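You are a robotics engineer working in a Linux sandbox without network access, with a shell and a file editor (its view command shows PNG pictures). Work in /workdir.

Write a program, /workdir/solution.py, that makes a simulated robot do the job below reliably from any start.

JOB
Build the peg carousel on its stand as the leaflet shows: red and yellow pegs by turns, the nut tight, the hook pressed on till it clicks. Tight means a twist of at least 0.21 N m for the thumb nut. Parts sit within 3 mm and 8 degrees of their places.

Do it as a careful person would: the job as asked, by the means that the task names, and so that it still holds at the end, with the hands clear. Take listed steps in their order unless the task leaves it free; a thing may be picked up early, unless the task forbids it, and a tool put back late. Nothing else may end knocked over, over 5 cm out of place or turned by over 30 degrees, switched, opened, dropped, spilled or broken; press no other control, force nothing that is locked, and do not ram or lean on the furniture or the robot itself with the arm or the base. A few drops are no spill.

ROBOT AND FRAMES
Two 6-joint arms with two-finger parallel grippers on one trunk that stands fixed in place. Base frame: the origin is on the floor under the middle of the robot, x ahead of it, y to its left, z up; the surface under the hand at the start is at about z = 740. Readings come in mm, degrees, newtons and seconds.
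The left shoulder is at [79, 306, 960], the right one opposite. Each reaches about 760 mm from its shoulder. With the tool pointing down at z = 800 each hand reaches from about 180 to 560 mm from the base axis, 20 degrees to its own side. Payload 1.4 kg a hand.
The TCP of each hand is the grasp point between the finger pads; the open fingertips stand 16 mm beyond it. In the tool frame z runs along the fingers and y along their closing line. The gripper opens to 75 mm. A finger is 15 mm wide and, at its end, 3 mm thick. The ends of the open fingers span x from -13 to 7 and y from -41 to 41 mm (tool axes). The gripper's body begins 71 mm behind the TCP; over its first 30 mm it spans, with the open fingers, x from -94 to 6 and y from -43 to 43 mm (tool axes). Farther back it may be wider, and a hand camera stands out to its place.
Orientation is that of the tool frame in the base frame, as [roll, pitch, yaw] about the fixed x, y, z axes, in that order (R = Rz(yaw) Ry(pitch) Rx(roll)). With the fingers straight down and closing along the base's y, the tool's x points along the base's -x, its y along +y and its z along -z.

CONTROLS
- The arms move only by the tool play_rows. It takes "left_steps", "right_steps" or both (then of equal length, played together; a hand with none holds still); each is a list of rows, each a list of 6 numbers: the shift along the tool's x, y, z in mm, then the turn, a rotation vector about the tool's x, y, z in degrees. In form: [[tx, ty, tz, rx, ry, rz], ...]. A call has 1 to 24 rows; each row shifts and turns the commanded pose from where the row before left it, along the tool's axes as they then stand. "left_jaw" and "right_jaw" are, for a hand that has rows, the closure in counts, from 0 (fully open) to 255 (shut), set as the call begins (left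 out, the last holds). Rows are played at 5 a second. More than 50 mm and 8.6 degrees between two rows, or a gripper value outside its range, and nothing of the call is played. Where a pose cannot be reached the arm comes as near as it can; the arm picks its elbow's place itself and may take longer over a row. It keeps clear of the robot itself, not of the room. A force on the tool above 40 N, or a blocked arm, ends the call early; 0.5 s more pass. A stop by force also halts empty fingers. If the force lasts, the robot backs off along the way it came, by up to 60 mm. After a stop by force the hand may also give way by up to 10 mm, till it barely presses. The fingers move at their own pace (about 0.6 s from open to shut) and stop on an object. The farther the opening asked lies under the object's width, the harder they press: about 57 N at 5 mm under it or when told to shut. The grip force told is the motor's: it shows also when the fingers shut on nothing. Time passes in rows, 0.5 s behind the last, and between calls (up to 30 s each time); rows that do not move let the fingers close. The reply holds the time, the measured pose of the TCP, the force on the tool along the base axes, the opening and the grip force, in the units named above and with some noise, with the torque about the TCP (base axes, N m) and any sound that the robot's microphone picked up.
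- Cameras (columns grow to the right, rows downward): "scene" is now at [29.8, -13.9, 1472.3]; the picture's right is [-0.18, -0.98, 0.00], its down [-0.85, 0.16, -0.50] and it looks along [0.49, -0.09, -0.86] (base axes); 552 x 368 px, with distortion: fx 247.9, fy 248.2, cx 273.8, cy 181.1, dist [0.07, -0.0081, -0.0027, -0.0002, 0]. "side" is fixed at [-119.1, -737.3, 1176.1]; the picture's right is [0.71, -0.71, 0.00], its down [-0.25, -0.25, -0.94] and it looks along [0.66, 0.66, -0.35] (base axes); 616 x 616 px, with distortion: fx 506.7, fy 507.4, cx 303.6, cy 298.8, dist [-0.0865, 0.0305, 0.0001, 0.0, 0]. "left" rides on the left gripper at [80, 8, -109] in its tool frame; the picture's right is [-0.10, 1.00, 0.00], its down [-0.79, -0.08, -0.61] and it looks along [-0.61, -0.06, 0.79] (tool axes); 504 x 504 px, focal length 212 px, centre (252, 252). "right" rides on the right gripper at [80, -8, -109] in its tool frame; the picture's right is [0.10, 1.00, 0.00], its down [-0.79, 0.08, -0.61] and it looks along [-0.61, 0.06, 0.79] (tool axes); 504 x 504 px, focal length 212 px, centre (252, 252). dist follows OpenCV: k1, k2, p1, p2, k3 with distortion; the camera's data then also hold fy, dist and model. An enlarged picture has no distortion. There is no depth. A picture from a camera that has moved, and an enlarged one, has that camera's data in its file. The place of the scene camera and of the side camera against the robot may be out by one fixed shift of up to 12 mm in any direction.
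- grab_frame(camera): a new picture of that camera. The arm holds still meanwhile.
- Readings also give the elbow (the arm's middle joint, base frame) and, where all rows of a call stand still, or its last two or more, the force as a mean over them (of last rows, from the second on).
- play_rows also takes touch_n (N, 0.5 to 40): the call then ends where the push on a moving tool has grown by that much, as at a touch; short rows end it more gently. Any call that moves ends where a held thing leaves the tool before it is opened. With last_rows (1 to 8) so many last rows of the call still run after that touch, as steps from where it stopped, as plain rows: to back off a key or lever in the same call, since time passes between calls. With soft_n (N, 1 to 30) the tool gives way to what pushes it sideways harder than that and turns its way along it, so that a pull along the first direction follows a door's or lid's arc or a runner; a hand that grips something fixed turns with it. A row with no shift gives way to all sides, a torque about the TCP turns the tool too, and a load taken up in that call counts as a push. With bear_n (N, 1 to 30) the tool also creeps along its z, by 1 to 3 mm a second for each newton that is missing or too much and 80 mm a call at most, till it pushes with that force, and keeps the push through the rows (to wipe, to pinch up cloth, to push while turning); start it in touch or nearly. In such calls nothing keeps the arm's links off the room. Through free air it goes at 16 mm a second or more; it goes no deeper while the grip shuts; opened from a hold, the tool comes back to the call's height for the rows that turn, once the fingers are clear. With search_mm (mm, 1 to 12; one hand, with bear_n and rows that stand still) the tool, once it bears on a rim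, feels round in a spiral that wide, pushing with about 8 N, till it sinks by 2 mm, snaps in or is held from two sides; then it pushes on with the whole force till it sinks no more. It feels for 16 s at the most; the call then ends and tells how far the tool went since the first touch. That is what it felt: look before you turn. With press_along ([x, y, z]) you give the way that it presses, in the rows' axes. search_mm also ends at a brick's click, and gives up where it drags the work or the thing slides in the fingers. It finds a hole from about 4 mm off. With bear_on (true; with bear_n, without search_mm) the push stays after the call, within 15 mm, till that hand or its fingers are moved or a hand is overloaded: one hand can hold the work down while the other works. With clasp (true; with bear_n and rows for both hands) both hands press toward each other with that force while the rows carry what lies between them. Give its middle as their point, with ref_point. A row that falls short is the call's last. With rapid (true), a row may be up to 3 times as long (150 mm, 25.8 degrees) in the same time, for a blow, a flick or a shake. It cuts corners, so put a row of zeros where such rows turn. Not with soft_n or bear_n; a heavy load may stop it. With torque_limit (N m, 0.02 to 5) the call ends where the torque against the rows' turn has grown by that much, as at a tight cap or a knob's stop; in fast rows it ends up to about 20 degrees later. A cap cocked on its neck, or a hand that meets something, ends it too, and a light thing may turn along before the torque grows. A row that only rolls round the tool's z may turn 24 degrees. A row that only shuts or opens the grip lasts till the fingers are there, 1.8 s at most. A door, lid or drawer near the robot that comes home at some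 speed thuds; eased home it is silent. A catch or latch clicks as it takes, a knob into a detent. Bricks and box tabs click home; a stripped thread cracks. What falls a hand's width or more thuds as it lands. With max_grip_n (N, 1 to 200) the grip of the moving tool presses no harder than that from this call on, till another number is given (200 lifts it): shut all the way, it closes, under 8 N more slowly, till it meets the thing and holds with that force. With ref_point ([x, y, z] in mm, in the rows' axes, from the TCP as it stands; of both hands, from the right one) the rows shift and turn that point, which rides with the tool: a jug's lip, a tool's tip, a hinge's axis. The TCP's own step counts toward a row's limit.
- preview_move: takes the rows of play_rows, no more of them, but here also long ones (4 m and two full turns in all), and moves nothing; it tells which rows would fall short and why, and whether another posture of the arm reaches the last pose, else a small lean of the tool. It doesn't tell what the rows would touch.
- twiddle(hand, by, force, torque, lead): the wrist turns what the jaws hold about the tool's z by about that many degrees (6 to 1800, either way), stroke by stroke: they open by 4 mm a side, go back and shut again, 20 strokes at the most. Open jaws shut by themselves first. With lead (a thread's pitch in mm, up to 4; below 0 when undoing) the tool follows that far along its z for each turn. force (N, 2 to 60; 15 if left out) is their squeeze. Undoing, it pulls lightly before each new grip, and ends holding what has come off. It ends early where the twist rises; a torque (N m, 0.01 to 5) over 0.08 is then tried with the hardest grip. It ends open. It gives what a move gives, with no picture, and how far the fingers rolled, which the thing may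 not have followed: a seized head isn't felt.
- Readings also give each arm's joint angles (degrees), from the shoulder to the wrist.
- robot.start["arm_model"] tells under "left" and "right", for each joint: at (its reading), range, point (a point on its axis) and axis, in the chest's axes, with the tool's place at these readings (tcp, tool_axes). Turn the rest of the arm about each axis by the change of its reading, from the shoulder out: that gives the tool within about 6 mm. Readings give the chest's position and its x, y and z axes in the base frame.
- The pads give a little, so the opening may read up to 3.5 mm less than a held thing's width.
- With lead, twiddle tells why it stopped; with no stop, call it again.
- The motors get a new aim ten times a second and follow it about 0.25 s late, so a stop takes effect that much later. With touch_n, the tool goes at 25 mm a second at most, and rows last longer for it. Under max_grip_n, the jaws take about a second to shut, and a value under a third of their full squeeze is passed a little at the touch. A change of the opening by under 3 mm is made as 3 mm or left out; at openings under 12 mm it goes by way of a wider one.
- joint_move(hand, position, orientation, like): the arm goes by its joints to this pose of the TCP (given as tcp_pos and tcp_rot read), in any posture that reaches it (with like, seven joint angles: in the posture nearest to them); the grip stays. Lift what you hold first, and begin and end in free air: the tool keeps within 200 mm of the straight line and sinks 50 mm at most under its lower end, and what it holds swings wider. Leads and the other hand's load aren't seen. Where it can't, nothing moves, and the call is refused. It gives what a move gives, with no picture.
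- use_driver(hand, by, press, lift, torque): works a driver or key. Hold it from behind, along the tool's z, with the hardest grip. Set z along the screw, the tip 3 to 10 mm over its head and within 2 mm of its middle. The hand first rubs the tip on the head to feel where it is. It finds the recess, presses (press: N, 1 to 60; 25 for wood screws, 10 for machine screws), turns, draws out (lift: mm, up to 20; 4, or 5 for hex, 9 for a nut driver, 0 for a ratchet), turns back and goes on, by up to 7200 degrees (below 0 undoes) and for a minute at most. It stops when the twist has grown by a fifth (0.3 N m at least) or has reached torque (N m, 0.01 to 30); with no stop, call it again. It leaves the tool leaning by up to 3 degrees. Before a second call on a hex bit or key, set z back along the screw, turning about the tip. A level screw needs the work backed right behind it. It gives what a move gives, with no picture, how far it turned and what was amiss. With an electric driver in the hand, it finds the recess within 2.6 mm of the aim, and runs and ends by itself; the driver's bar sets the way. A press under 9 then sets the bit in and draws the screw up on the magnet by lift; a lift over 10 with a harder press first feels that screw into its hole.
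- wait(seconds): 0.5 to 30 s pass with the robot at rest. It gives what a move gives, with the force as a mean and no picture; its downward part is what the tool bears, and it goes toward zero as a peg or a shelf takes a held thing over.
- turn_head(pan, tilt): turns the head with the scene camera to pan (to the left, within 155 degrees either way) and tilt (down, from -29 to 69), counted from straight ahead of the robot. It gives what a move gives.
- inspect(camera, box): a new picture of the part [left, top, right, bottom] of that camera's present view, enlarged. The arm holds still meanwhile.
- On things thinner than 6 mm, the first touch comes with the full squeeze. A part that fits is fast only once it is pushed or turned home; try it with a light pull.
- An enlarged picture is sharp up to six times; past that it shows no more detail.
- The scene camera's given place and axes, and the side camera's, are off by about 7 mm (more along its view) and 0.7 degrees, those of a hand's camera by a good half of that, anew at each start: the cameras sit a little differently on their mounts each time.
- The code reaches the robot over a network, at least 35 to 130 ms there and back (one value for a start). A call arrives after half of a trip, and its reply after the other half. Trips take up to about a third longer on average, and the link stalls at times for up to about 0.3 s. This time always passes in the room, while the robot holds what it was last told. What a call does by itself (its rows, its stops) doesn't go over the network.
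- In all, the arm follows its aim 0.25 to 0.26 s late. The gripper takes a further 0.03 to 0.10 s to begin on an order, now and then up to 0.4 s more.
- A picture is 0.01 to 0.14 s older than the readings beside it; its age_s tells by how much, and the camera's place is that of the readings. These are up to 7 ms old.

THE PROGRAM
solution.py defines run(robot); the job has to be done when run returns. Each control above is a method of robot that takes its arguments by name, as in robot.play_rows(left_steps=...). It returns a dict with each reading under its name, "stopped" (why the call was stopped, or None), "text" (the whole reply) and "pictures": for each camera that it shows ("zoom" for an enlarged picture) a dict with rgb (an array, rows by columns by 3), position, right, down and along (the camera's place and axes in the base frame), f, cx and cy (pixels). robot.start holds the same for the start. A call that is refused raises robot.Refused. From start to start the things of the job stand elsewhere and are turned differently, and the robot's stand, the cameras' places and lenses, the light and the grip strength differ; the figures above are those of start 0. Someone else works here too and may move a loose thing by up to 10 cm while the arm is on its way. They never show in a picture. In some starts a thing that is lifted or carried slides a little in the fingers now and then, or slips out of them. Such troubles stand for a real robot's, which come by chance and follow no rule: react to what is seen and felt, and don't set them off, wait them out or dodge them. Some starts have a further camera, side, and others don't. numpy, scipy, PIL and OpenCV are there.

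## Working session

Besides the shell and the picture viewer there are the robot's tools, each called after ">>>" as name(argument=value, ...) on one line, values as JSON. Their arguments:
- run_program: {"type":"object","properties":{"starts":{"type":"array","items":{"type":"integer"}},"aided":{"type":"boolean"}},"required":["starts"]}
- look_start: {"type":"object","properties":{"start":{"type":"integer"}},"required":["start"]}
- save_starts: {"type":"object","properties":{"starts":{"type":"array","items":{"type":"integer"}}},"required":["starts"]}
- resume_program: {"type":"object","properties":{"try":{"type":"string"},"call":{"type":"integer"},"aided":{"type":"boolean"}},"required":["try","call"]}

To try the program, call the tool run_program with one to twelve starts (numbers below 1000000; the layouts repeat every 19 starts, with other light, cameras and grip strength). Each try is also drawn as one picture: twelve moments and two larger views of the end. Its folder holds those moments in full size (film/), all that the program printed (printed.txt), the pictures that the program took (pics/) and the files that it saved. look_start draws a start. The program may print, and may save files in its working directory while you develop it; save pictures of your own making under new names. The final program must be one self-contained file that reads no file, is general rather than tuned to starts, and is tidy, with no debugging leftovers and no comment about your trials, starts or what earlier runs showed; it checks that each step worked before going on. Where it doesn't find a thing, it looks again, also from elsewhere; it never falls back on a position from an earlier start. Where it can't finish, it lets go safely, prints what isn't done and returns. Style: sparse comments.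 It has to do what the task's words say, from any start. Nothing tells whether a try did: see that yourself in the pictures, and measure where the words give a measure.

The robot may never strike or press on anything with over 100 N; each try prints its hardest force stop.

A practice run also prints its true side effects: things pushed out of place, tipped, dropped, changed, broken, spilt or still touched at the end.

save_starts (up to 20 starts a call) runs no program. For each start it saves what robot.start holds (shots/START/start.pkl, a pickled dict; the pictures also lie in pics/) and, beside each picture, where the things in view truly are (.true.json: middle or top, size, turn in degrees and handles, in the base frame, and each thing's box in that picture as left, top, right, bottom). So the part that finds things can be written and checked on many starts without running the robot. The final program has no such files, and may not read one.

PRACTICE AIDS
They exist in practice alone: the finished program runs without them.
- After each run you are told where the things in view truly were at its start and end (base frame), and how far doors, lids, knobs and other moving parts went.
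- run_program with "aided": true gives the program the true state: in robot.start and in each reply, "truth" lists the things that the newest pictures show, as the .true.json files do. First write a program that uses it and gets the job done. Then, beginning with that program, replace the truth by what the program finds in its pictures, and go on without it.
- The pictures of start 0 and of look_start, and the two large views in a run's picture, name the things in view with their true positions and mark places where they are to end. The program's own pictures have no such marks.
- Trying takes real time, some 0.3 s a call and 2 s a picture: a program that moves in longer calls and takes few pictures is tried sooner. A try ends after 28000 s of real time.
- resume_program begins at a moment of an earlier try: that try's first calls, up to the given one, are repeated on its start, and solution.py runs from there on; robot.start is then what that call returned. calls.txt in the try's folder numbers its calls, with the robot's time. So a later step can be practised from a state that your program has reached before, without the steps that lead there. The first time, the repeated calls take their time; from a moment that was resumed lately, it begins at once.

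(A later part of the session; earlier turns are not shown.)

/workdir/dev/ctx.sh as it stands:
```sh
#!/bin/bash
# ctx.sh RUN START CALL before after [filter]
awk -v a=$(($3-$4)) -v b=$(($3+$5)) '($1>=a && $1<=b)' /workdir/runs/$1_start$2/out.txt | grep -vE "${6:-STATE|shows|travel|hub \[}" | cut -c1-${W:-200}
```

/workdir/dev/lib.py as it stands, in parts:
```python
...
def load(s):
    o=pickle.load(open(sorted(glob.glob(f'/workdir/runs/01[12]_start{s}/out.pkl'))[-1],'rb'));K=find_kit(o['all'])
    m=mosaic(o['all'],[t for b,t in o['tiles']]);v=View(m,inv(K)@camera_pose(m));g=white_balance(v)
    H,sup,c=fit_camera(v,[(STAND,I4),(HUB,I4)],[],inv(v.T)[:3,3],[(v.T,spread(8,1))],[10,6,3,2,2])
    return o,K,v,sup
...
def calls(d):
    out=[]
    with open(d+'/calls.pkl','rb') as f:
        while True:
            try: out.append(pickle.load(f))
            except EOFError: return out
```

```bash
cd /workdir; grep -vE "STATE|shows|travel|hub \[|look|scene|board|in sight|held|lift|refit| at " runs/030_start33/out.txt | cut -c1-170 | awk 'NR<=90'
```

```text
13 9s survey [('cover', [115.0, -287.0, 7.0], 0), ('hook', [68.0, -106.0, 7.0], 0), ('red', [-56.0, -113.0, 32.0], 0), ('red', [-55.0, -321.0, 37.0], 0), ('red', [-25.0, 
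15 26s mount left [ 1.37  0.02  7.31  0.04  0.03 -0.17] 0.93 0  [v002]
26 51s mount right [ 1.6  -1.84 -2.71  0.07  0.07  0.1 ] 0.96 0  [v006]
37 81s plan arm [-136.  266.   15.]  left stop 3.5 cpu 3.9 
42 99s examine arm mean 0.88 sup 0.91 0 [ 1.06  0.63 -1.34 -0.65 -2.61 -0.38]  [v012]
47 106s grip width 11.1 of 12.0 [-1.31  0.95 -1.47 -0.26 -0.04  0.14] 
57 123s plan arm [-126.  148.    7.]  right fit 1.6 cpu 1.7 
64 149s examine arm mean 0.94 sup 0.62 0 [ 1.76  0.72  0.92 -0.6   0.31  0.24]  [v018]
69 157s grip width 11.1 of 12.0 [ 1.65  1.3   1.05  1.13 -0.61  0.2 ] 
76 166s watch left 1.9 1.7 [ 0.58 -0.69 -0.43] 280.0 [ 0.73  0.51 -0.45] 
81 174s anchor 0.81 [-0.12 -0.13 -0.    0.   -0.01 -0.24] ('0.78 1.0', array([-0.34,  0.47,  0.4 ])) ('0.84 1.0', array([-0.12, -0.27, -0.25])) 
91 184s anchor 0.79 [-0.09  0.22 -0.03 -0.   -0.01  0.02] ('0.78 1.0', array([-0.31,  0.48, -1.46])) ('0.81 1.0', array([-0.29, -0.3 , -2.84])) 
91 184s enter ('arm', 30) left 0.5 q2 54 [0.9  0.43] [0.09 0.23 0.01] [ 2.98 -0.35  5.87] [ 2.62 -1.43 10.47 -1.4   2.06 -0.39] [-12.3  -4.1   3.1] 
94 188s anchor 0.78 [ 0.05  0.04  0.    0.   -0.01 -0.07] ('0.76 1.0', array([-0.01,  0.09,  0.3 ])) ('0.79 1.0', array([0.1 , 0.16, 0.57])) 
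99 194s anchor 0.77 [-0.32 -0.22 -0.   -0.   -0.    0.01] ('0.77 1.0', array([-0.06,  0.33, -0.02])) ('0.77 1.0', array([-0.38, -0.35, -0.7 ])) 
99 194s enter ('arm', 30) left 0.8 q2 62 [0.9  0.43] [-0.06  0.16 -0.93] [-0.72 -0.46 -0.55] [-0.39 -0.68  2.42 -0.98  2.53 -0.04] [-5.  -2.8  3.7] 
100 196s down [ 1.49 -0.1   1.99  0.15 -0.16  0.09] [ 9.4  5.1 -0.7] 
104 199s anchor 0.69 [ 0.36  0.27  0.01  0.01 -0.    0.09] ('0.77 1.0', array([0.51, 0.38, 0.52])) ('0.61 1.0', array([0.33, 0.54, 0.56])) 
104 199s sits ('arm', 30) 0.62 [ 0.06 -0.3  -0.54  2.31  1.24  0.41]  [v032] [v033]
104 199s plan arm [  6. 126.   7.]  left take 4.7 cpu 1.4 
104 199s plan arm [-63. 312.  14.]  left take 4.6 cpu 4.1 
104 199s plan arm [  1. 266.  16.]  left take 5.1 cpu 3.2 
104 199s plan arm [ 47. 266.  16.]  left take 5.0 cpu 0.6 
104 199s plan arm [149. 224.   9.]  left take inf cpu 0.0 
110 229s examine arm mean 0.87 sup 0.92 0 [ 1.88  1.2  -1.83 -0.51  2.37  0.32]  [v035]
117 239s grip width 11.5 of 16.2 [-3.73  0.52 -2.49 -0.05  0.72 -0.53] 
126 252s plan arm [-142.  122.    7.]  left take 4.6 cpu 4.9 
126 252s plan arm [  6. 126.   7.]  left take 4.7 cpu 1.5 
126 252s plan arm [  1. 266.  16.]  left take 5.0 cpu 2.7 
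126 252s plan arm [ 47. 266.  16.]  left take 5.0 cpu 0.5 
126 252s plan arm [149. 224.   9.]  left take inf cpu 0.0 
130 269s examine arm mean 0.80 sup 0.89 0 [-0.88  1.96 -0.18  0.45  1.    0.26]  [v041]
136 277s grip width 11.1 of 16.2 [ 2.59 -2.37 -0.58 -0.14  0.12  0.12] 
145 289s plan arm [-142.  122.    7.]  left take 4.6 cpu 3.7 
145 289s plan arm [  6. 126.   7.]  left take 4.7 cpu 1.6 
145 289s plan arm [  1. 266.  16.]  left take 5.0 cpu 2.6 
145 289s plan arm [ 47. 266.  16.]  left take 5.0 cpu 0.5 
145 289s plan arm [149. 224.   9.]  left take inf cpu 0.0 
149 306s examine arm mean 0.80 sup 0.89 0 [-0.58  2.16 -0.15  0.32  1.08  0.31]  [v047]
155 314s grip width 11.1 of 16.2 [ 2.98 -3.7  -0.36 -0.7   0.3  -0.16] 
164 327s plan arm [-119.  159.    7.]  left take 4.6 cpu 4.5 
164 327s plan arm [  6. 126.   7.]  left take 4.7 cpu 1.4 
164 327s plan arm [  1. 266.  16.]  left take 5.0 cpu 2.5 
164 327s plan arm [ 47. 266.  16.]  left take 5.0 cpu 0.5 
164 327s plan arm [149. 224.   9.]  left take inf cpu 0.0 
168 344s examine arm mean 0.76 sup 0.87 0 [-1.28  1.7  -0.18 -0.57  1.3   0.09]  [v053]
176 355s grip width 11.1 of 16.2 [-0.38  1.03 -0.17  0.21  0.3  -0.04] 
185 366s plan arm [-149.  157.    7.]  left take 4.6 cpu 3.6 
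185 366s plan arm [  6. 126.   7.]  left take 4.7 cpu 1.4 
185 366s plan arm [  1. 266.  16.]  left take 5.0 cpu 2.5 
185 366s plan arm [ 47. 266.  16.]  left take 5.0 cpu 0.5 
185 366s plan arm [149. 224.   9.]  left take inf cpu 0.0 
189 381s examine arm mean 0.76 sup 0.91 0 [-0.4   0.9  -0.1   0.37  0.9   0.27]  [v059]
195 390s grip width 11.1 of 16.2 [ 1.29 -0.96  0.03  0.05  0.17 -0.07] 
204 402s plan arm [-149.  157.    7.]  left take 4.6 cpu 4.2 
204 402s plan arm [  6. 126.   7.]  left take 4.7 cpu 1.5 
204 402s plan arm [  1. 266.  16.]  left take 5.0 cpu 2.6 
204 402s plan arm [ 47. 266.  16.]  left take 5.0 cpu 0.5 
204 402s plan arm [149. 224.   9.]  left take inf cpu 0.0 
208 417s examine arm mean 0.77 sup 0.93 0 [-1.85  1.61 -0.06  0.28  1.03  0.34]  [v065]
214 425s grip width 11.1 of 16.2 [ 1.2  -1.51  0.1  -0.28  0.42 -0.12] 
223 437s plan arm [-164.  150.    7.]  left take 4.7 cpu 3.6 
223 437s plan arm [  6. 126.   7.]  left take 4.7 cpu 1.4 
223 437s plan arm [  1. 266.  16.]  left take 5.0 cpu 2.3 
223 437s plan arm [ 47. 266.  16.]  left take 5.0 cpu 0.5 
223 437s plan arm [149. 224.   9.]  left take inf cpu 0.0 
227 454s examine arm mean 0.51 sup 0.79 0 [-0.25  0.86 -0.04  0.16  0.14 -0.21]  [v071]
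235 464s grip width 11.5 of 16.2 [-0.64  0.11  0.03  0.38  0.23 -0.08] 
244 478s plan arm [-164.  150.    7.]  left take 4.7 cpu 3.5 
244 478s plan arm [-154.  -22.    7.]  right take 4.6 cpu 3.4 
244 478s plan arm [  1. 266.  16.]  left take 5.0 cpu 2.2 
244 478s plan arm [ 47. 266.  16.]  left take 5.0 cpu 0.4 
244 478s plan arm [149. 224.   9.]  left take inf cpu 0.0 
251 511s examine arm mean 0.91 sup 0.87 0 [-0.26 -0.45  0.06  1.49  1.2   0.44]  [v077]
257 518s grip width 11.5 of 16.2 [ 4.38  0.71  0.85  1.02 -0.21  0.29] 
266 530s plan arm [-164.  150.    7.]  left take 4.7 cpu 4.1 
266 530s plan arm [-162.  -50.    7.]  right take 4.6 cpu 3.1 
266 530s plan arm [  1. 266.  16.]  left take 5.0 cpu 2.0 
266 530s plan arm [ 47. 266.  16.]  left take 5.0 cpu 0.4 
266 530s plan arm [149. 224.   9.]  left take inf cpu 0.0 
270 548s examine arm mean 0.91 sup 0.86 0 [ 0.1  -0.14  0.12  1.47  0.96  0.81]  [v083]
278 558s grip width 11.1 of 16.2 [-0.21 -0.97  1.38  0.25  0.19  0.12] 
287 570s plan arm [-164.  150.    7.]  left take 4.7 cpu 3.1 
287 570s plan arm [-162.  -50.    7.]  right take 4.6 cpu 3.2 
287 570s plan arm [  1. 266.  16.]  left take 5.0 cpu 1.9 
287 570s plan arm [ 47. 266.  16.]  left take 5.0 cpu 0.4 
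287 570s plan arm [149. 224.   9.]  left take inf cpu 0.0 
291 585s examine arm mean 0.91 sup 0.87 0 [-1.84 -0.36  0.13  1.23  1.04  0.16]  [v089]
297 594s grip width 11.1 of 16.2 [ 2.13  0.93  0.2   0.45  0.23 -0.07] 
306 606s plan arm [-164.  150.    7.]  left take 4.7 cpu 3.6 
```

```bash
cd /workdir; grep -H " lift " runs/030_start*/out.txt | python3 -c "
import sys,re,numpy as np
for l in sys.stdin:
    a=[float(x) for x in re.findall(r'-?\d+\.?\d*',l.split('lift')[1])]
    if np.linalg.norm(a[:3])>12.5 or np.linalg.norm(a[6:])>7.5: print(l.strip()[5:])"; echo; W=170 dev/ctx.sh 030 37 700 700 10 "STATE|shows|travel|hub \[|look|scene|board|in sight|held|lift|refit| at |anchor|watch|enter|down|grip" | tail -32
```

```text
030_start20/out.txt:234 425s lift [ 1.39 -0.13 -3.03 -0.03 -0.29 -0.  ] [ 8.8 -0.3 -3.1]
030_start20/out.txt:481 759s lift [-1.9   0.17 -5.76  0.04  0.77  0.08] [ 7.8 -1.  -4.2]
030_start21/out.txt:209 382s lift [-1.04 -0.96 -3.04 -0.34  0.38 -0.  ] [ 6.2  5.7 -3.9]
030_start24/out.txt:316 578s lift [ 1.2  -0.13 -1.04 -0.16 -0.13 -0.19] [ 8.4  1.8 -1.7]
030_start24/out.txt:317 580s lift [-2.04 -0.51 -3.91 -0.11  0.67  0.03] [ 8.1  3.6 -3.5]
030_start24/out.txt:703 1056s lift [-2.06 -0.3  -6.21 -0.11  0.92 -0.04] [ 7.1  0.4 -3.3]
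030_start24/out.txt:911 1302s lift [-3.39 -0.36 -6.34 -0.14  1.26  0.03] [ 8.2  0.7 -4.5]
030_start24/out.txt:975 1398s lift [-0.01  0.5  -2.26  0.17  0.18 -0.07] [ 7.4 -4.4 -2. ]
030_start26/out.txt:231 397s lift [-1.65 -0.36 -3.6  -0.07  0.32  0.  ] [ 7.8  1.3 -2.5]
030_start26/out.txt:232 398s lift [-1.87 -0.42 -3.28 -0.1   0.41  0.02] [-8.3 -2.5 -1.4]
030_start26/out.txt:919 1474s lift [ 1.03  0.2  -1.33  0.01 -0.06 -0.01] [ 7.4  0.4 -2. ]
030_start26/out.txt:1205 1858s lift [-0.92 -0.21 -2.11 -0.09  0.39 -0.06] [10.7  1.9 -1.6]
030_start26/out.txt:1485 2267s lift [ 0.54 -0.94 -1.52  0.34  0.17 -0.07] [  5.1 -10.1  -1.7]
030_start27/out.txt:286 511s lift [-27.33   0.61 -49.72   0.19   6.29   1.79] [ 3.  -2.4 -0.6]
030_start27/out.txt:704 1382s lift [-13.92   1.76 -20.88   1.61   3.4   -0.2 ] [-7.5  0.1 -2.4]
030_start28/out.txt:425 716s lift [ 0.05  0.11  1.   -0.01 -0.58 -0.19] [-7.5  0.1  1.5]
030_start28/out.txt:426 718s lift [-0.75  0.12 -0.97 -0.09  0.09  0.19] [-8.2  0.3  1.2]
030_start28/out.txt:695 1129s lift [-0.2  -0.07  0.65 -0.01 -0.05  0.04] [-9.  -2.5 -2.3]
030_start30/out.txt:93 162s lift [ 1.15 -0.14 -0.48  0.06  0.    0.02] [ 7.5 -2.6 -1.8]
030_start30/out.txt:998 1440s lift [-0.56 -0.    1.03 -0.14  0.06 -0.11] [-8.7 10.1 -2.1]
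030_start34/out.txt:241 419s lift [ 0.01  0.28 -0.3  -0.02  0.15 -0.05] [-7.5 -2.3 -0.2]
030_start34/out.txt:740 1178s lift [-0.91  0.45 -2.55  0.18  0.37 -0.01] [ 8.6 -3.3 -1.5]
030_start34/out.txt:741 1181s lift [ 0.67 -0.37 -0.21 -0.13 -0.26 -0.06] [-7.9  4.3 -0.6]
030_start34/out.txt:864 1361s lift [-0.31  0.62 -1.64  0.28  0.14 -0.02] [ 2.9 -8.1 -2.4]

563 917s slide arm 11.9 ('left', array([ 0.76,  0.2 , -0.62]), array([-14.3 ,   4.46,   2.69]), array([ 7.65, 18.48,  0.  ])) 
568 937s examine arm mean 0.59 sup 0.79 1 [-0.32  1.44  0.22  0.63  1.63  0.29]  [v143]
572 946s slid [ 0.14 -0.15  0.78 -0.   -0.04  0.02] [-6.6 -0.4  1.5] 
589 958s survey [('cover', [78.0, -302.0, 6.0], 0), ('hook', [22.0, -201.0, 37.0], 0), ('red', [-69.0, -389.0, 31.0], 0), ('red', [-76.0, -273.0, 32.0], 0), ('red', [-55.
589 958s plan arm [259. 396.   0.]  left take inf cpu 0.0 
589 958s slide arm 13.6 ('left', array([ 0.76,  0.2 , -0.62]), array([ 20.36, -11.59,   2.69]), array([ -0., -20.,   0.])) 
594 977s examine arm mean 0.67 sup 0.70 1 [ 2.47  0.46  0.24 -0.95  0.4  -2.35]  [v146]
598 988s !! play_rows stopped in row 9 (left hand): the force on the tool changed by as much as was asked; the commanded pose now lies on the row's line, as far along as 
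598 988s relax 
600 990s slid [ 1.06  9.79  0.5  -0.28 -0.34  0.07] [ 1.5  0.5 -0.2] 
617 1002s survey [('cover', [78.0, -302.0, 6.0], 0), ('hook', [22.0, -201.0, 37.0], 0), ('red', [-69.0, -389.0, 31.0], 0), ('red', [-76.0, -273.0, 32.0], 0), ('red', [-55
617 1002s plan arm [252. 381.  11.]  left take inf cpu 0.0 
617 1002s slide arm 3.3 ('left', array([ 0.76,  0.2 , -0.62]), array([109.27,  -9.6 ,  -6.09]), array([-50.81,  21.05,   0.  ])) 
622 1021s examine arm mean 0.67 sup 0.79 22 [   9.65   14.38   -8.35 -110.66   30.14 -114.41]  [v149]
622 1021s plan arm [261. 395.   3.]  left take inf cpu 0.0 
622 1021s slide arm 16.5 ('left', array([ 0.83,  0.22, -0.52]), array([-15.04,  11.27,   7.14]), array([ 0., 20.,  0.])) 
625 1030s examine arm mean 0.55 sup 0.79 1 [ 1.54  0.23 -0.18  0.42 -0.07  0.61]  [v151]
633 1043s !! play_rows stopped in row 7 (left hand): the force on the tool changed by as much as was asked; the commanded pose now lies on the row's line, as far along as
633 1043s relax 
635 1045s slid [  0.54 -18.54   0.2    0.1   -0.41  -0.17] [-0.4  0.3  0.2] 
652 1058s survey [('cover', [78.0, -302.0, 5.0], 0), ('hook', [22.0, -201.0, 37.0], 0), ('red', [-69.0, -389.0, 31.0], 0), ('red', [-76.0, -273.0, 32.0], 0), ('red', [-55
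652 1058s plan arm [251. 381.  10.]  left take 6.1 cpu 0.0 
658 1077s examine arm mean 0.53 sup 0.36 2 [ 8.54 10.01 -8.46  9.4  -1.44  8.17]  [v154]
658 1077s TROUBLE a arm is not where it was 
673 1087s survey [('cover', [78.0, -302.0, 5.0], 0), ('hook', [22.0, -201.0, 37.0], 0), ('red', [-69.0, -389.0, 30.0], 0), ('red', [-76.0, -273.0, 32.0], 0), ('red', [-55
673 1087s plan arm [251. 381.  10.]  left take 7.4 cpu 0.0 
677 1104s examine arm mean 0.62 sup 0.33 6 [-5.76 -9.7  -0.54  0.75 -2.56  0.4 ]  [v157]
677 1104s TROUBLE a arm is not where it was 
692 1114s survey [('cover', [78.0, -302.0, 5.0], 0), ('hook', [22.0, -201.0, 36.0], 0), ('red', [-69.0, -389.0, 30.0], 0), ('red', [-76.0, -273.0, 32.0], 0), ('red', [-55
692 1114s plan arm [251. 381.  10.]  left take 8.7 cpu 0.0 
696 1130s examine arm mean 0.64 sup 0.35 6 [-6.05 -9.23 -0.12  0.91 -1.83  0.45]  [v160]
696 1130s TROUBLE a arm is not where it was 
```

```bash
cd /workdir; W=190 dev/ctx.sh 030 27 989 989 10 "STATE|shows|travel|hub \[|look|scene|board|in sight|held|refit| at |anchor|watch|enter|down " | tail -75
```

```text
654 1272s examine arm mean 0.84 sup 0.13 25 [210.04   0.41 -40.15 -76.91  55.49  -2.86]  [v187]
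654 1272s TROUBLE a arm is not where it was 
669 1284s survey [('cover', [175.0, -269.0, 4.0], 0), ('hook', [0.0, -227.0, 8.0], 0), ('red', [-87.0, -378.0, 31.0], 1), ('red', [-40.0, -284.0, 11.0], 1), ('red', [-88.0, -206.0, 32.0], 0)
674 1305s search [ 43. 154.  50.] []  [v190]
681 1326s search [38. 92.  9.] [('arm', [40.0, 104.0, 17.0])]  [v192]
681 1326s plan arm [ 40. 104.  17.]  left take 5.3 cpu 0.5 
688 1348s examine arm mean 0.26 sup 0.57 5 [ 0.14  5.63 -9.75 12.07 -4.64 -4.99]  [v194]
688 1348s replan 2.3 13.9 0.0 [22.82  0.   38.79] 
688 1348s plan arm [ 40. 110.   7.]  left take 6.1 cpu 0.2 
691 1354s examine arm mean 0.19 sup 0.86 8 [-4.44 -6.6  -0.41  0.02 -2.03  0.32]  [v196]
691 1354s replan 8.5 2.1 0.0 [23.42  9.7  43.1 ] 
691 1354s plan arm [ 35. 104.   6.]  left take 6.8 cpu 0.2 
695 1368s examine arm mean 0.27 sup 0.76 0 [ 0.54  1.31 -0.3  -0.92 -0.1  -0.19]  [v198]
702 1378s grip width 15.4 of 16.2 [ 1.5  -1.16  3.65 -0.33 -0.8  -0.19] 
703 1380s lift [-0.68  0.45 -2.3   0.14  0.18  0.13] [-5.9  0.  -0.6] 
704 1382s lift [-13.92   1.76 -20.88   1.61   3.4   -0.2 ] [-7.5  0.1 -2.4] 
707 1388s TROUBLE a arm does not come up 
722 1398s survey [('cover', [176.0, -269.0, 4.0], 0), ('hook', [0.0, -227.0, 8.0], 0), ('red', [-87.0, -377.0, 31.0], 1), ('red', [-40.0, -284.0, 11.0], 1), ('red', [-88.0, -206.0, 32.0], 0)
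727 1418s search [ 36. 105.   6.] []  [v202]
731 1425s search [ 43. 154.  50.] [('arm', [26.0, 145.0, 45.0])]  [v204]
731 1425s plan arm [ 26. 145.  45.]  left pass 2.5 cpu 2.1 
735 1439s examine arm mean 0.84 sup 0.08 32 [206.57 -39.07 -36.53 -58.06 144.21  64.12]  [v206]
735 1439s TROUBLE a arm is not where it was 
750 1449s survey [('cover', [176.0, -269.0, 3.0], 0), ('hook', [0.0, -227.0, 8.0], 0), ('red', [-87.0, -377.0, 31.0], 1), ('red', [-40.0, -284.0, 11.0], 1), ('red', [-88.0, -206.0, 32.0], 0)
755 1474s search [ 26. 145.  45.] []  [v209]
759 1482s search [ 36. 105.   6.] []  [v211]
763 1488s search [ 43. 154.  50.] []  [v213]
769 1504s search [-110. -380.    0.] []  [v215]
775 1518s search [130. 130.   0.] []  [v217]
781 1538s search [-110. -130.    0.] [('arm', [-181.0, -329.0, 17.0])]  [v219]
781 1538s plan arm [-181. -329.   17.]  right pass 3.7 cpu 2.0 
785 1549s examine arm mean -0.19 sup 0.29 0 [ 0.4   0.76 -0.45  1.05 -3.66  0.41]  [v221]
785 1549s TROUBLE a arm is not where it was 
799 1555s survey [('cover', [177.0, -269.0, 3.0], 0), ('hook', [0.0, -227.0, 8.0], 0), ('red', [-87.0, -377.0, 31.0], 1), ('red', [-40.0, -284.0, 11.0], 1), ('red', [-88.0, -206.0, 32.0], 0)
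804 1578s search [-181. -329.   17.] []  [v224]
811 1595s search [ 26. 145.  45.] []  [v226]
815 1602s search [ 36. 105.   6.] []  [v228]
819 1612s search [-110.  130.    0.] []  [v230]
825 1629s search [-110. -380.    0.] []  [v232]
831 1643s search [-110.  380.    0.] [('arm', [-176.0, -286.0, 15.0])]  [v234]
831 1643s plan arm [-176. -286.   15.]  right fit 1.9 cpu 1.2 
838 1664s examine arm mean -0.56 sup 0.15 0 [ 1.38 -0.99  0.1  -0.57  0.51 -1.47]  [v236]
838 1664s TROUBLE a arm is not where it was 
853 1675s survey [('cover', [177.0, -269.0, 3.0], 0), ('hook', [0.0, -227.0, 8.0], 0), ('red', [-88.0, -377.0, 31.0], 1), ('red', [-40.0, -284.0, 11.0], 1), ('red', [-88.0, -206.0, 32.0], 0)
857 1693s search [-176. -286.   15.] []  [v239]
861 1698s search [-181. -329.   17.] []  [v241]
867 1711s search [ 26. 145.  45.] []  [v243]
871 1720s search [130. 380.   0.] []  [v245]
876 1729s search [130. 130.   0.] []  [v247]
882 1746s search [ 130. -380.    0.] []  [v249]
887 1757s search [-110.  380.    0.] []  [v251]
892 1768s search [-110. -380.    0.] []  [v253]
898 1784s search [-110.  130.    0.] []  [v255]
904 1801s search [-110. -130.    0.] [('arm', [-181.0, -328.0, 17.0])]  [v257]
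904 1801s plan arm [-181. -328.   17.]  right pass 3.0 cpu 1.6 
908 1812s examine arm mean -0.25 sup 0.28 0 [ 0.22  0.9   0.48 -2.46 -3.01 -0.21]  [v259]
908 1812s TROUBLE a arm is not where it was 
922 1818s survey [('cover', [177.0, -269.0, 2.0], 0), ('hook', [0.0, -227.0, 8.0], 0), ('red', [-88.0, -377.0, 31.0], 1), ('red', [-40.0, -284.0, 11.0], 1), ('red', [-88.0, -206.0, 32.0], 0)
926 1836s search [-181. -328.   17.] []  [v262]
930 1842s search [-176. -286.   15.] []  [v264]
934 1848s search [-181. -329.   17.] []  [v266]
938 1857s search [ 130. -380.    0.] []  [v268]
942 1861s search [-110. -380.    0.] []  [v270]
948 1876s search [130. 130.   0.] [('arm', [51.0, 167.0, 44.0])]  [v272]
948 1876s plan arm [ 51. 167.  44.]  left pass 3.0 cpu 1.8 
953 1891s examine arm mean 0.97 sup 0.13 20 [164.66 -65.74 -33.45  76.36 -45.57  73.7 ]  [v274]
953 1891s TROUBLE a arm is not where it was 
968 1901s survey [('cover', [177.0, -269.0, 2.0], 0), ('hook', [1.0, -227.0, 8.0], 0), ('red', [-88.0, -377.0, 31.0], 1), ('red', [-40.0, -284.0, 11.0], 1), ('red', [-88.0, -206.0, 32.0], 0)
973 1922s search [ 51. 167.  44.] []  [v277]
979 1939s search [-181. -328.   17.] []  [v279]
983 1944s search [-176. -286.   15.] []  [v281]
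989 1959s search [130. 130.   0.] [('arm', [279.0, -592.0, 15.0])]  [v283]
989 1959s plan arm [ 279. -592.   15.]  left take inf cpu 0.0 
989 1959s Traceback (most recent call last):
989 1959s UNDONE ['1 x arm not in place', '3 x red not in place', '3 x yellow not in place', '1 x cover not in place', '1 x nut not in place', '1 x hook not in place'] 
```

```bash
cd /workdir; export OMP_NUM_THREADS=1; cat dev/v2.py | head -30; W=260 dev/ctx.sh 030 27 330 90 60 "STATE|shows|travel|hub \[|look|scene|board|in sight|refit| at |anchor|watch|enter|down " | tail -40; grep survey runs/030_start27/out.txt | sed 's/.*\(\[v[0-9]*\]\)/\1/' | tr '\n' ' '; python3 dev/v2.py 3 520 27:30/192 27:30/194 27:30/198 27:30/204 27:30/219 27:30/283
```

```text
# v2.py cols size START[:RUN]/n ...
exec(open('/workdir/dev/lib.py').read().replace("'/workdir/src/[a-y]_*.py'","'/workdir/src/[a-f]_*.py'"))
ims=[]
for a in sys.argv[3:]:
    s,n=a.split('/');s=s.split(':');n=int(n);v,b=getview(rundir(s[0],int(s[1]) if len(s)>1 else None),abs(n));ims.append(draw(v,b if n>0 else [],2 if v.w<600 and int(sys.argv[2])>600 else 1))
mont(ims,int(sys.argv[1]),'/workdir/pics/m.png',int(sys.argv[2]),sys.argv[3:])
242 446s lift [ 0.64  0.35 -2.34 -0.02  0.03 -0.04] [ 0.3  0.6 -1.8] 
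243 446s held arm ['0.82'] [ 0.13 -0.03 -0.14  0.2  -0.09  0.03] 0.82 1.0  [v070]
243 446s plan arm held  right fit 0.5 cpu 0.0 
245 452s held arm ['0.86'] [ 0.   -0.02 -0.67 -0.02  0.44 -0.05] 0.86 1.0  [v071]
252 461s held arm ['0.73', '0.52'] [-0.14  0.03  0.52  0.4  -0.22 -0.25] 0.57 1.0 0.90 1.0  [v074] [v075]
265 474s held arm ['0.80'] [ 0.67 -0.14 -0.64  0.23  0.09  0.15] 0.75 1.0 0.85 1.0  [v076] [v077]
270 479s sits ('arm', 90) 0.84 [-0.29 -0.18 -0.37  0.18 -0.27  0.33]  [v078] [v079]
270 479s plan arm [ 25. 101.   7.]  left take 5.0 cpu 0.2 
270 479s plan arm [129. 131.   7.]  left take 5.3 cpu 0.3 
276 495s examine arm mean 0.29 sup 0.85 0 [ 0.22 -0.32 -0.26  1.25  0.37  0.58]  [v081]
282 505s grip width 11.0 of 16.2 [ 2.62 -1.63 -0.31  0.01 -0.32  0.2 ] 
283 506s lift [-1.82 -0.8  -0.85  0.09  0.2   0.18] [-6.5  2.7  0. ] 
284 509s relax 
286 511s lift [-27.33   0.61 -49.72   0.19   6.29   1.79] [ 3.  -2.4 -0.6] 
289 515s TROUBLE a arm does not come up 
304 524s survey [('cover', [174.0, -268.0, 6.0], 0), ('hook', [0.0, -227.0, 8.0], 0), ('red', [-87.0, -378.0, 32.0], 0), ('red', [-40.0, -284.0, 11.0], 1), ('red', [-88.0, -206.0, 32.0], 0), ('yellow', [-129.0, -175.0, 32.0], 0), ('yellow', [-125.0, -321.0, 37
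304 524s plan arm [129. 131.   7.]  left take 5.2 cpu 0.3 
309 550s examine arm mean 0.25 sup 0.47 23 [   1.28   -9.34    8.03    9.55 -177.5   -20.9 ]  [v084]
309 550s TROUBLE a arm is not where it was 
324 562s survey [('cover', [174.0, -268.0, 6.0], 0), ('hook', [0.0, -227.0, 8.0], 0), ('red', [-87.0, -378.0, 32.0], 0), ('red', [-40.0, -284.0, 11.0], 1), ('red', [-88.0, -206.0, 32.0], 0), ('yellow', [-129.0, -175.0, 32.0], 0), ('yellow', [-125.0, -271.0, 37
324 562s plan arm [128. 131.   7.]  left take 5.3 cpu 0.3 
328 585s examine arm mean 0.83 sup 0.76 0 [ 0.84  0.98  0.01 -0.48  0.19  0.09]  [v087]
337 597s grip width 15.2 of 16.2 [-1.34  0.01  1.43  0.47 -0.26  0.52] 
338 598s lift [-1.45  0.78 -6.4   0.42  0.76 -0.01] [ 2.4 -1.9 -1.6] 
339 600s lift [-2.56  1.32 -6.84  0.39  0.7  -0.05] [ 3.1 -1.9 -1.4] 
340 600s held arm ['0.57', '0.59', '0.38'] [-0.11 -1.06  0.12 -3.79 -0.43  0.77] 0.57 1.0  [v089]
340 600s plan arm held  left stop 1.9 cpu 0.6 
343 610s held arm ['0.75'] [-0.05  0.08  0.3   0.08 -0.14 -0.13] 0.75 1.0  [v091]
346 616s plan arm [-137.   73.    7.]  right fit 0.2 cpu 1.5 
353 640s examine arm mean 0.85 sup 0.86 0 [-1.46  1.13 -0.85  1.51 -1.72 -0.61]  [v093]
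361 649s grip width 11.2 of 12.0 [ 1.    1.1  -1.35 -0.34  0.02  0.03] 
362 650s lift [ 0.13 -0.19 -0.36  0.04 -0.05  0.02] [-0.4  1.2 -2.3] 
363 651s lift [-0.13 -0.22 -1.08 -0.2   0.19  0.03] [ 0.4  1.1 -2.4] 
364 651s held arm ['0.83'] [-0.27  0.12 -0.04  0.82  0.42 -0.22] 0.83 1.0  [v095]
364 651s plan arm held  right fit 0.1 cpu 0.0 
366 656s held arm ['0.85'] [-0.08 -0.03 -0.06  0.5  -0.17  0.07] 0.85 1.0  [v096]
373 665s held arm ['0.73', '0.64'] [ 0.03 -0.34 -0.38 -0.22  0.16 -0.04] 0.61 1.0 0.85 1.0  [v099] [v100]
378 672s held arm ['0.79'] [-0.2   0.14  0.2  -0.   -0.91  0.07] 0.71 1.0 0.87 1.0  [v101] [v102]
383 677s sits ('arm', 210) 0.83 [ 0.07 -0.53 -0.41 -0.73 -0.87  0.14]  [v103] [v104]
389 692s search [129. 131.   7.] []  [v106]
[v001] [v082] [v085] [v126] [v149] [v172] [v179] [v188] [v200] [v207] [v222] [v237] [v260] [v275] 
```

View /workdir/pics/m.png

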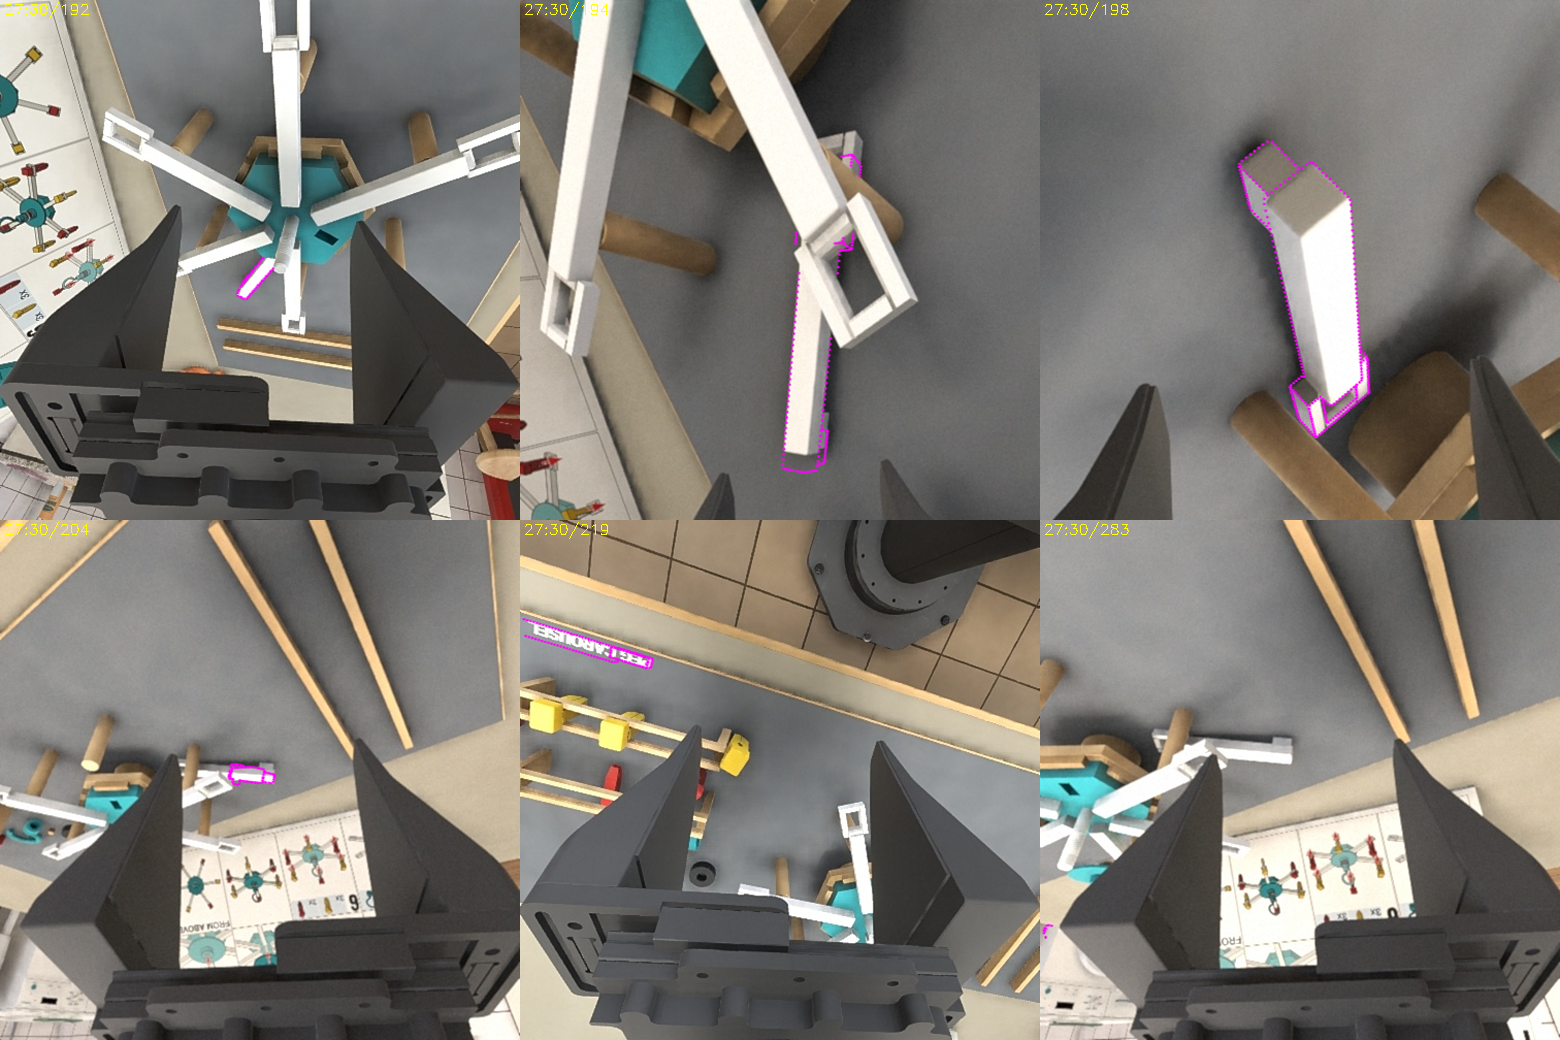

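```bash
cd /workdir; export OMP_NUM_THREADS=1; cat dev/c.py | head -20; python3 - <<'E'
import pickle,numpy as np
np.set_printoptions(precision=1,suppress=True,linewidth=170)
f=open('/workdir/runs/030_start27/calls.pkl','rb')
while True:
    try: c=pickle.load(f)
    except EOFError: break
    if c['n'] in (282,283,284,285,286,287,703,704,705):
        r=c['r'];print(c['n'],c['name'],len(c['k'].get('left_steps',[])),r.get('left_tcp_pos'),r.get('left_joint angles'),r.get('stopped'));print('    ',[l[:330] for l in r['text'].split('\n') if 'reach' in l or 'limit' in l])
E
python3 dev/v2.py 3 520 37:30/146 37:30/149 37:30/151 37:30/154 37:30/157 37:30/152
```

```text
# c.py START[:RUN] first last : joint aims and readings per call
exec(open('/workdir/dev/lib.py').read().replace("'/workdir/src/[a-y]_*.py'","'/workdir/src/[a-b]_*.py'").replace("SH=dict","#"))
a=sys.argv[1].split(':');C=calls(rundir(a[0],int(a[1]) if len(a)>1 else None));prev=None
for c in C:
    if 'left_tcp_pos' not in c['r']: continue
    for h in HANDS:
        if h+'_steps' in c['k'] and int(sys.argv[2])<=c['n']<=int(sys.argv[3]):
            q=ik(h,read_pose(c['r'],h))[0];aim=ik(h,c['aim'][h])[0];p=prev or c
            print(c['n'],h[0],len(c['k'][h+'_steps']),'daim',aim-ik(h,p['aim'][h])[0],'dq',q-ik(h,read_pose(p['r'],h))[0],'lag',aim-q,'F',c['r'][h+'_contact_force'],c['r'][h+'_width'],q.round() if c['n']==int(sys.argv[2]) else '')
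    prev=c
282 play_rows 1 [555.0, 30.4, 776.1] [20.3, 69.4, 0.0, 47.0, 49.7, 76.5, 76.9] None
     []
283 play_rows 4 [561.5, 35.1, 788.3] [19.6, 70.7, 0.0, 41.6, 54.1, 76.3, 76.6] None
     []
284 play_rows 12 [561.2, 46.9, 797.3] [18.1, 80.7, 0.0, 19.2, 71.4, 74.9, 75.5] None
     []
285 joint_move 0 [559.3, 45.5, 783.3] [18.2, 80.6, 0.0, 22.7, 68.8, 74.5, 77.1] None
     []
286 joint_move 0 [558.5, 44.8, 782.7] [18.3, 80.4, 0.0, 23.2, 68.5, 74.5, 77.1] None
     []
287 play_rows 3 [557.9, 37.9, 776.8] [19.6, 69.2, 0.0, 47.1, 49.7, 76.8, 76.0] None
     []
703 play_rows 4 [574.4, 44.1, 784.9] [18.6, 55.8, 0.0, 78.3, 19.6, 48.6, -108.2] None
     []
704 play_rows 10 [583.5, 45.5, 805.6] [18.2, 57.7, 0.0, 67.3, 32.9, 48.6, -109.4] None
     []
705 play_rows 8 [566.5, 42.4, 774.8] [18.9, 55.7, 0.0, 81.2, 16.5, 48.1, -107.7] None
     []
```

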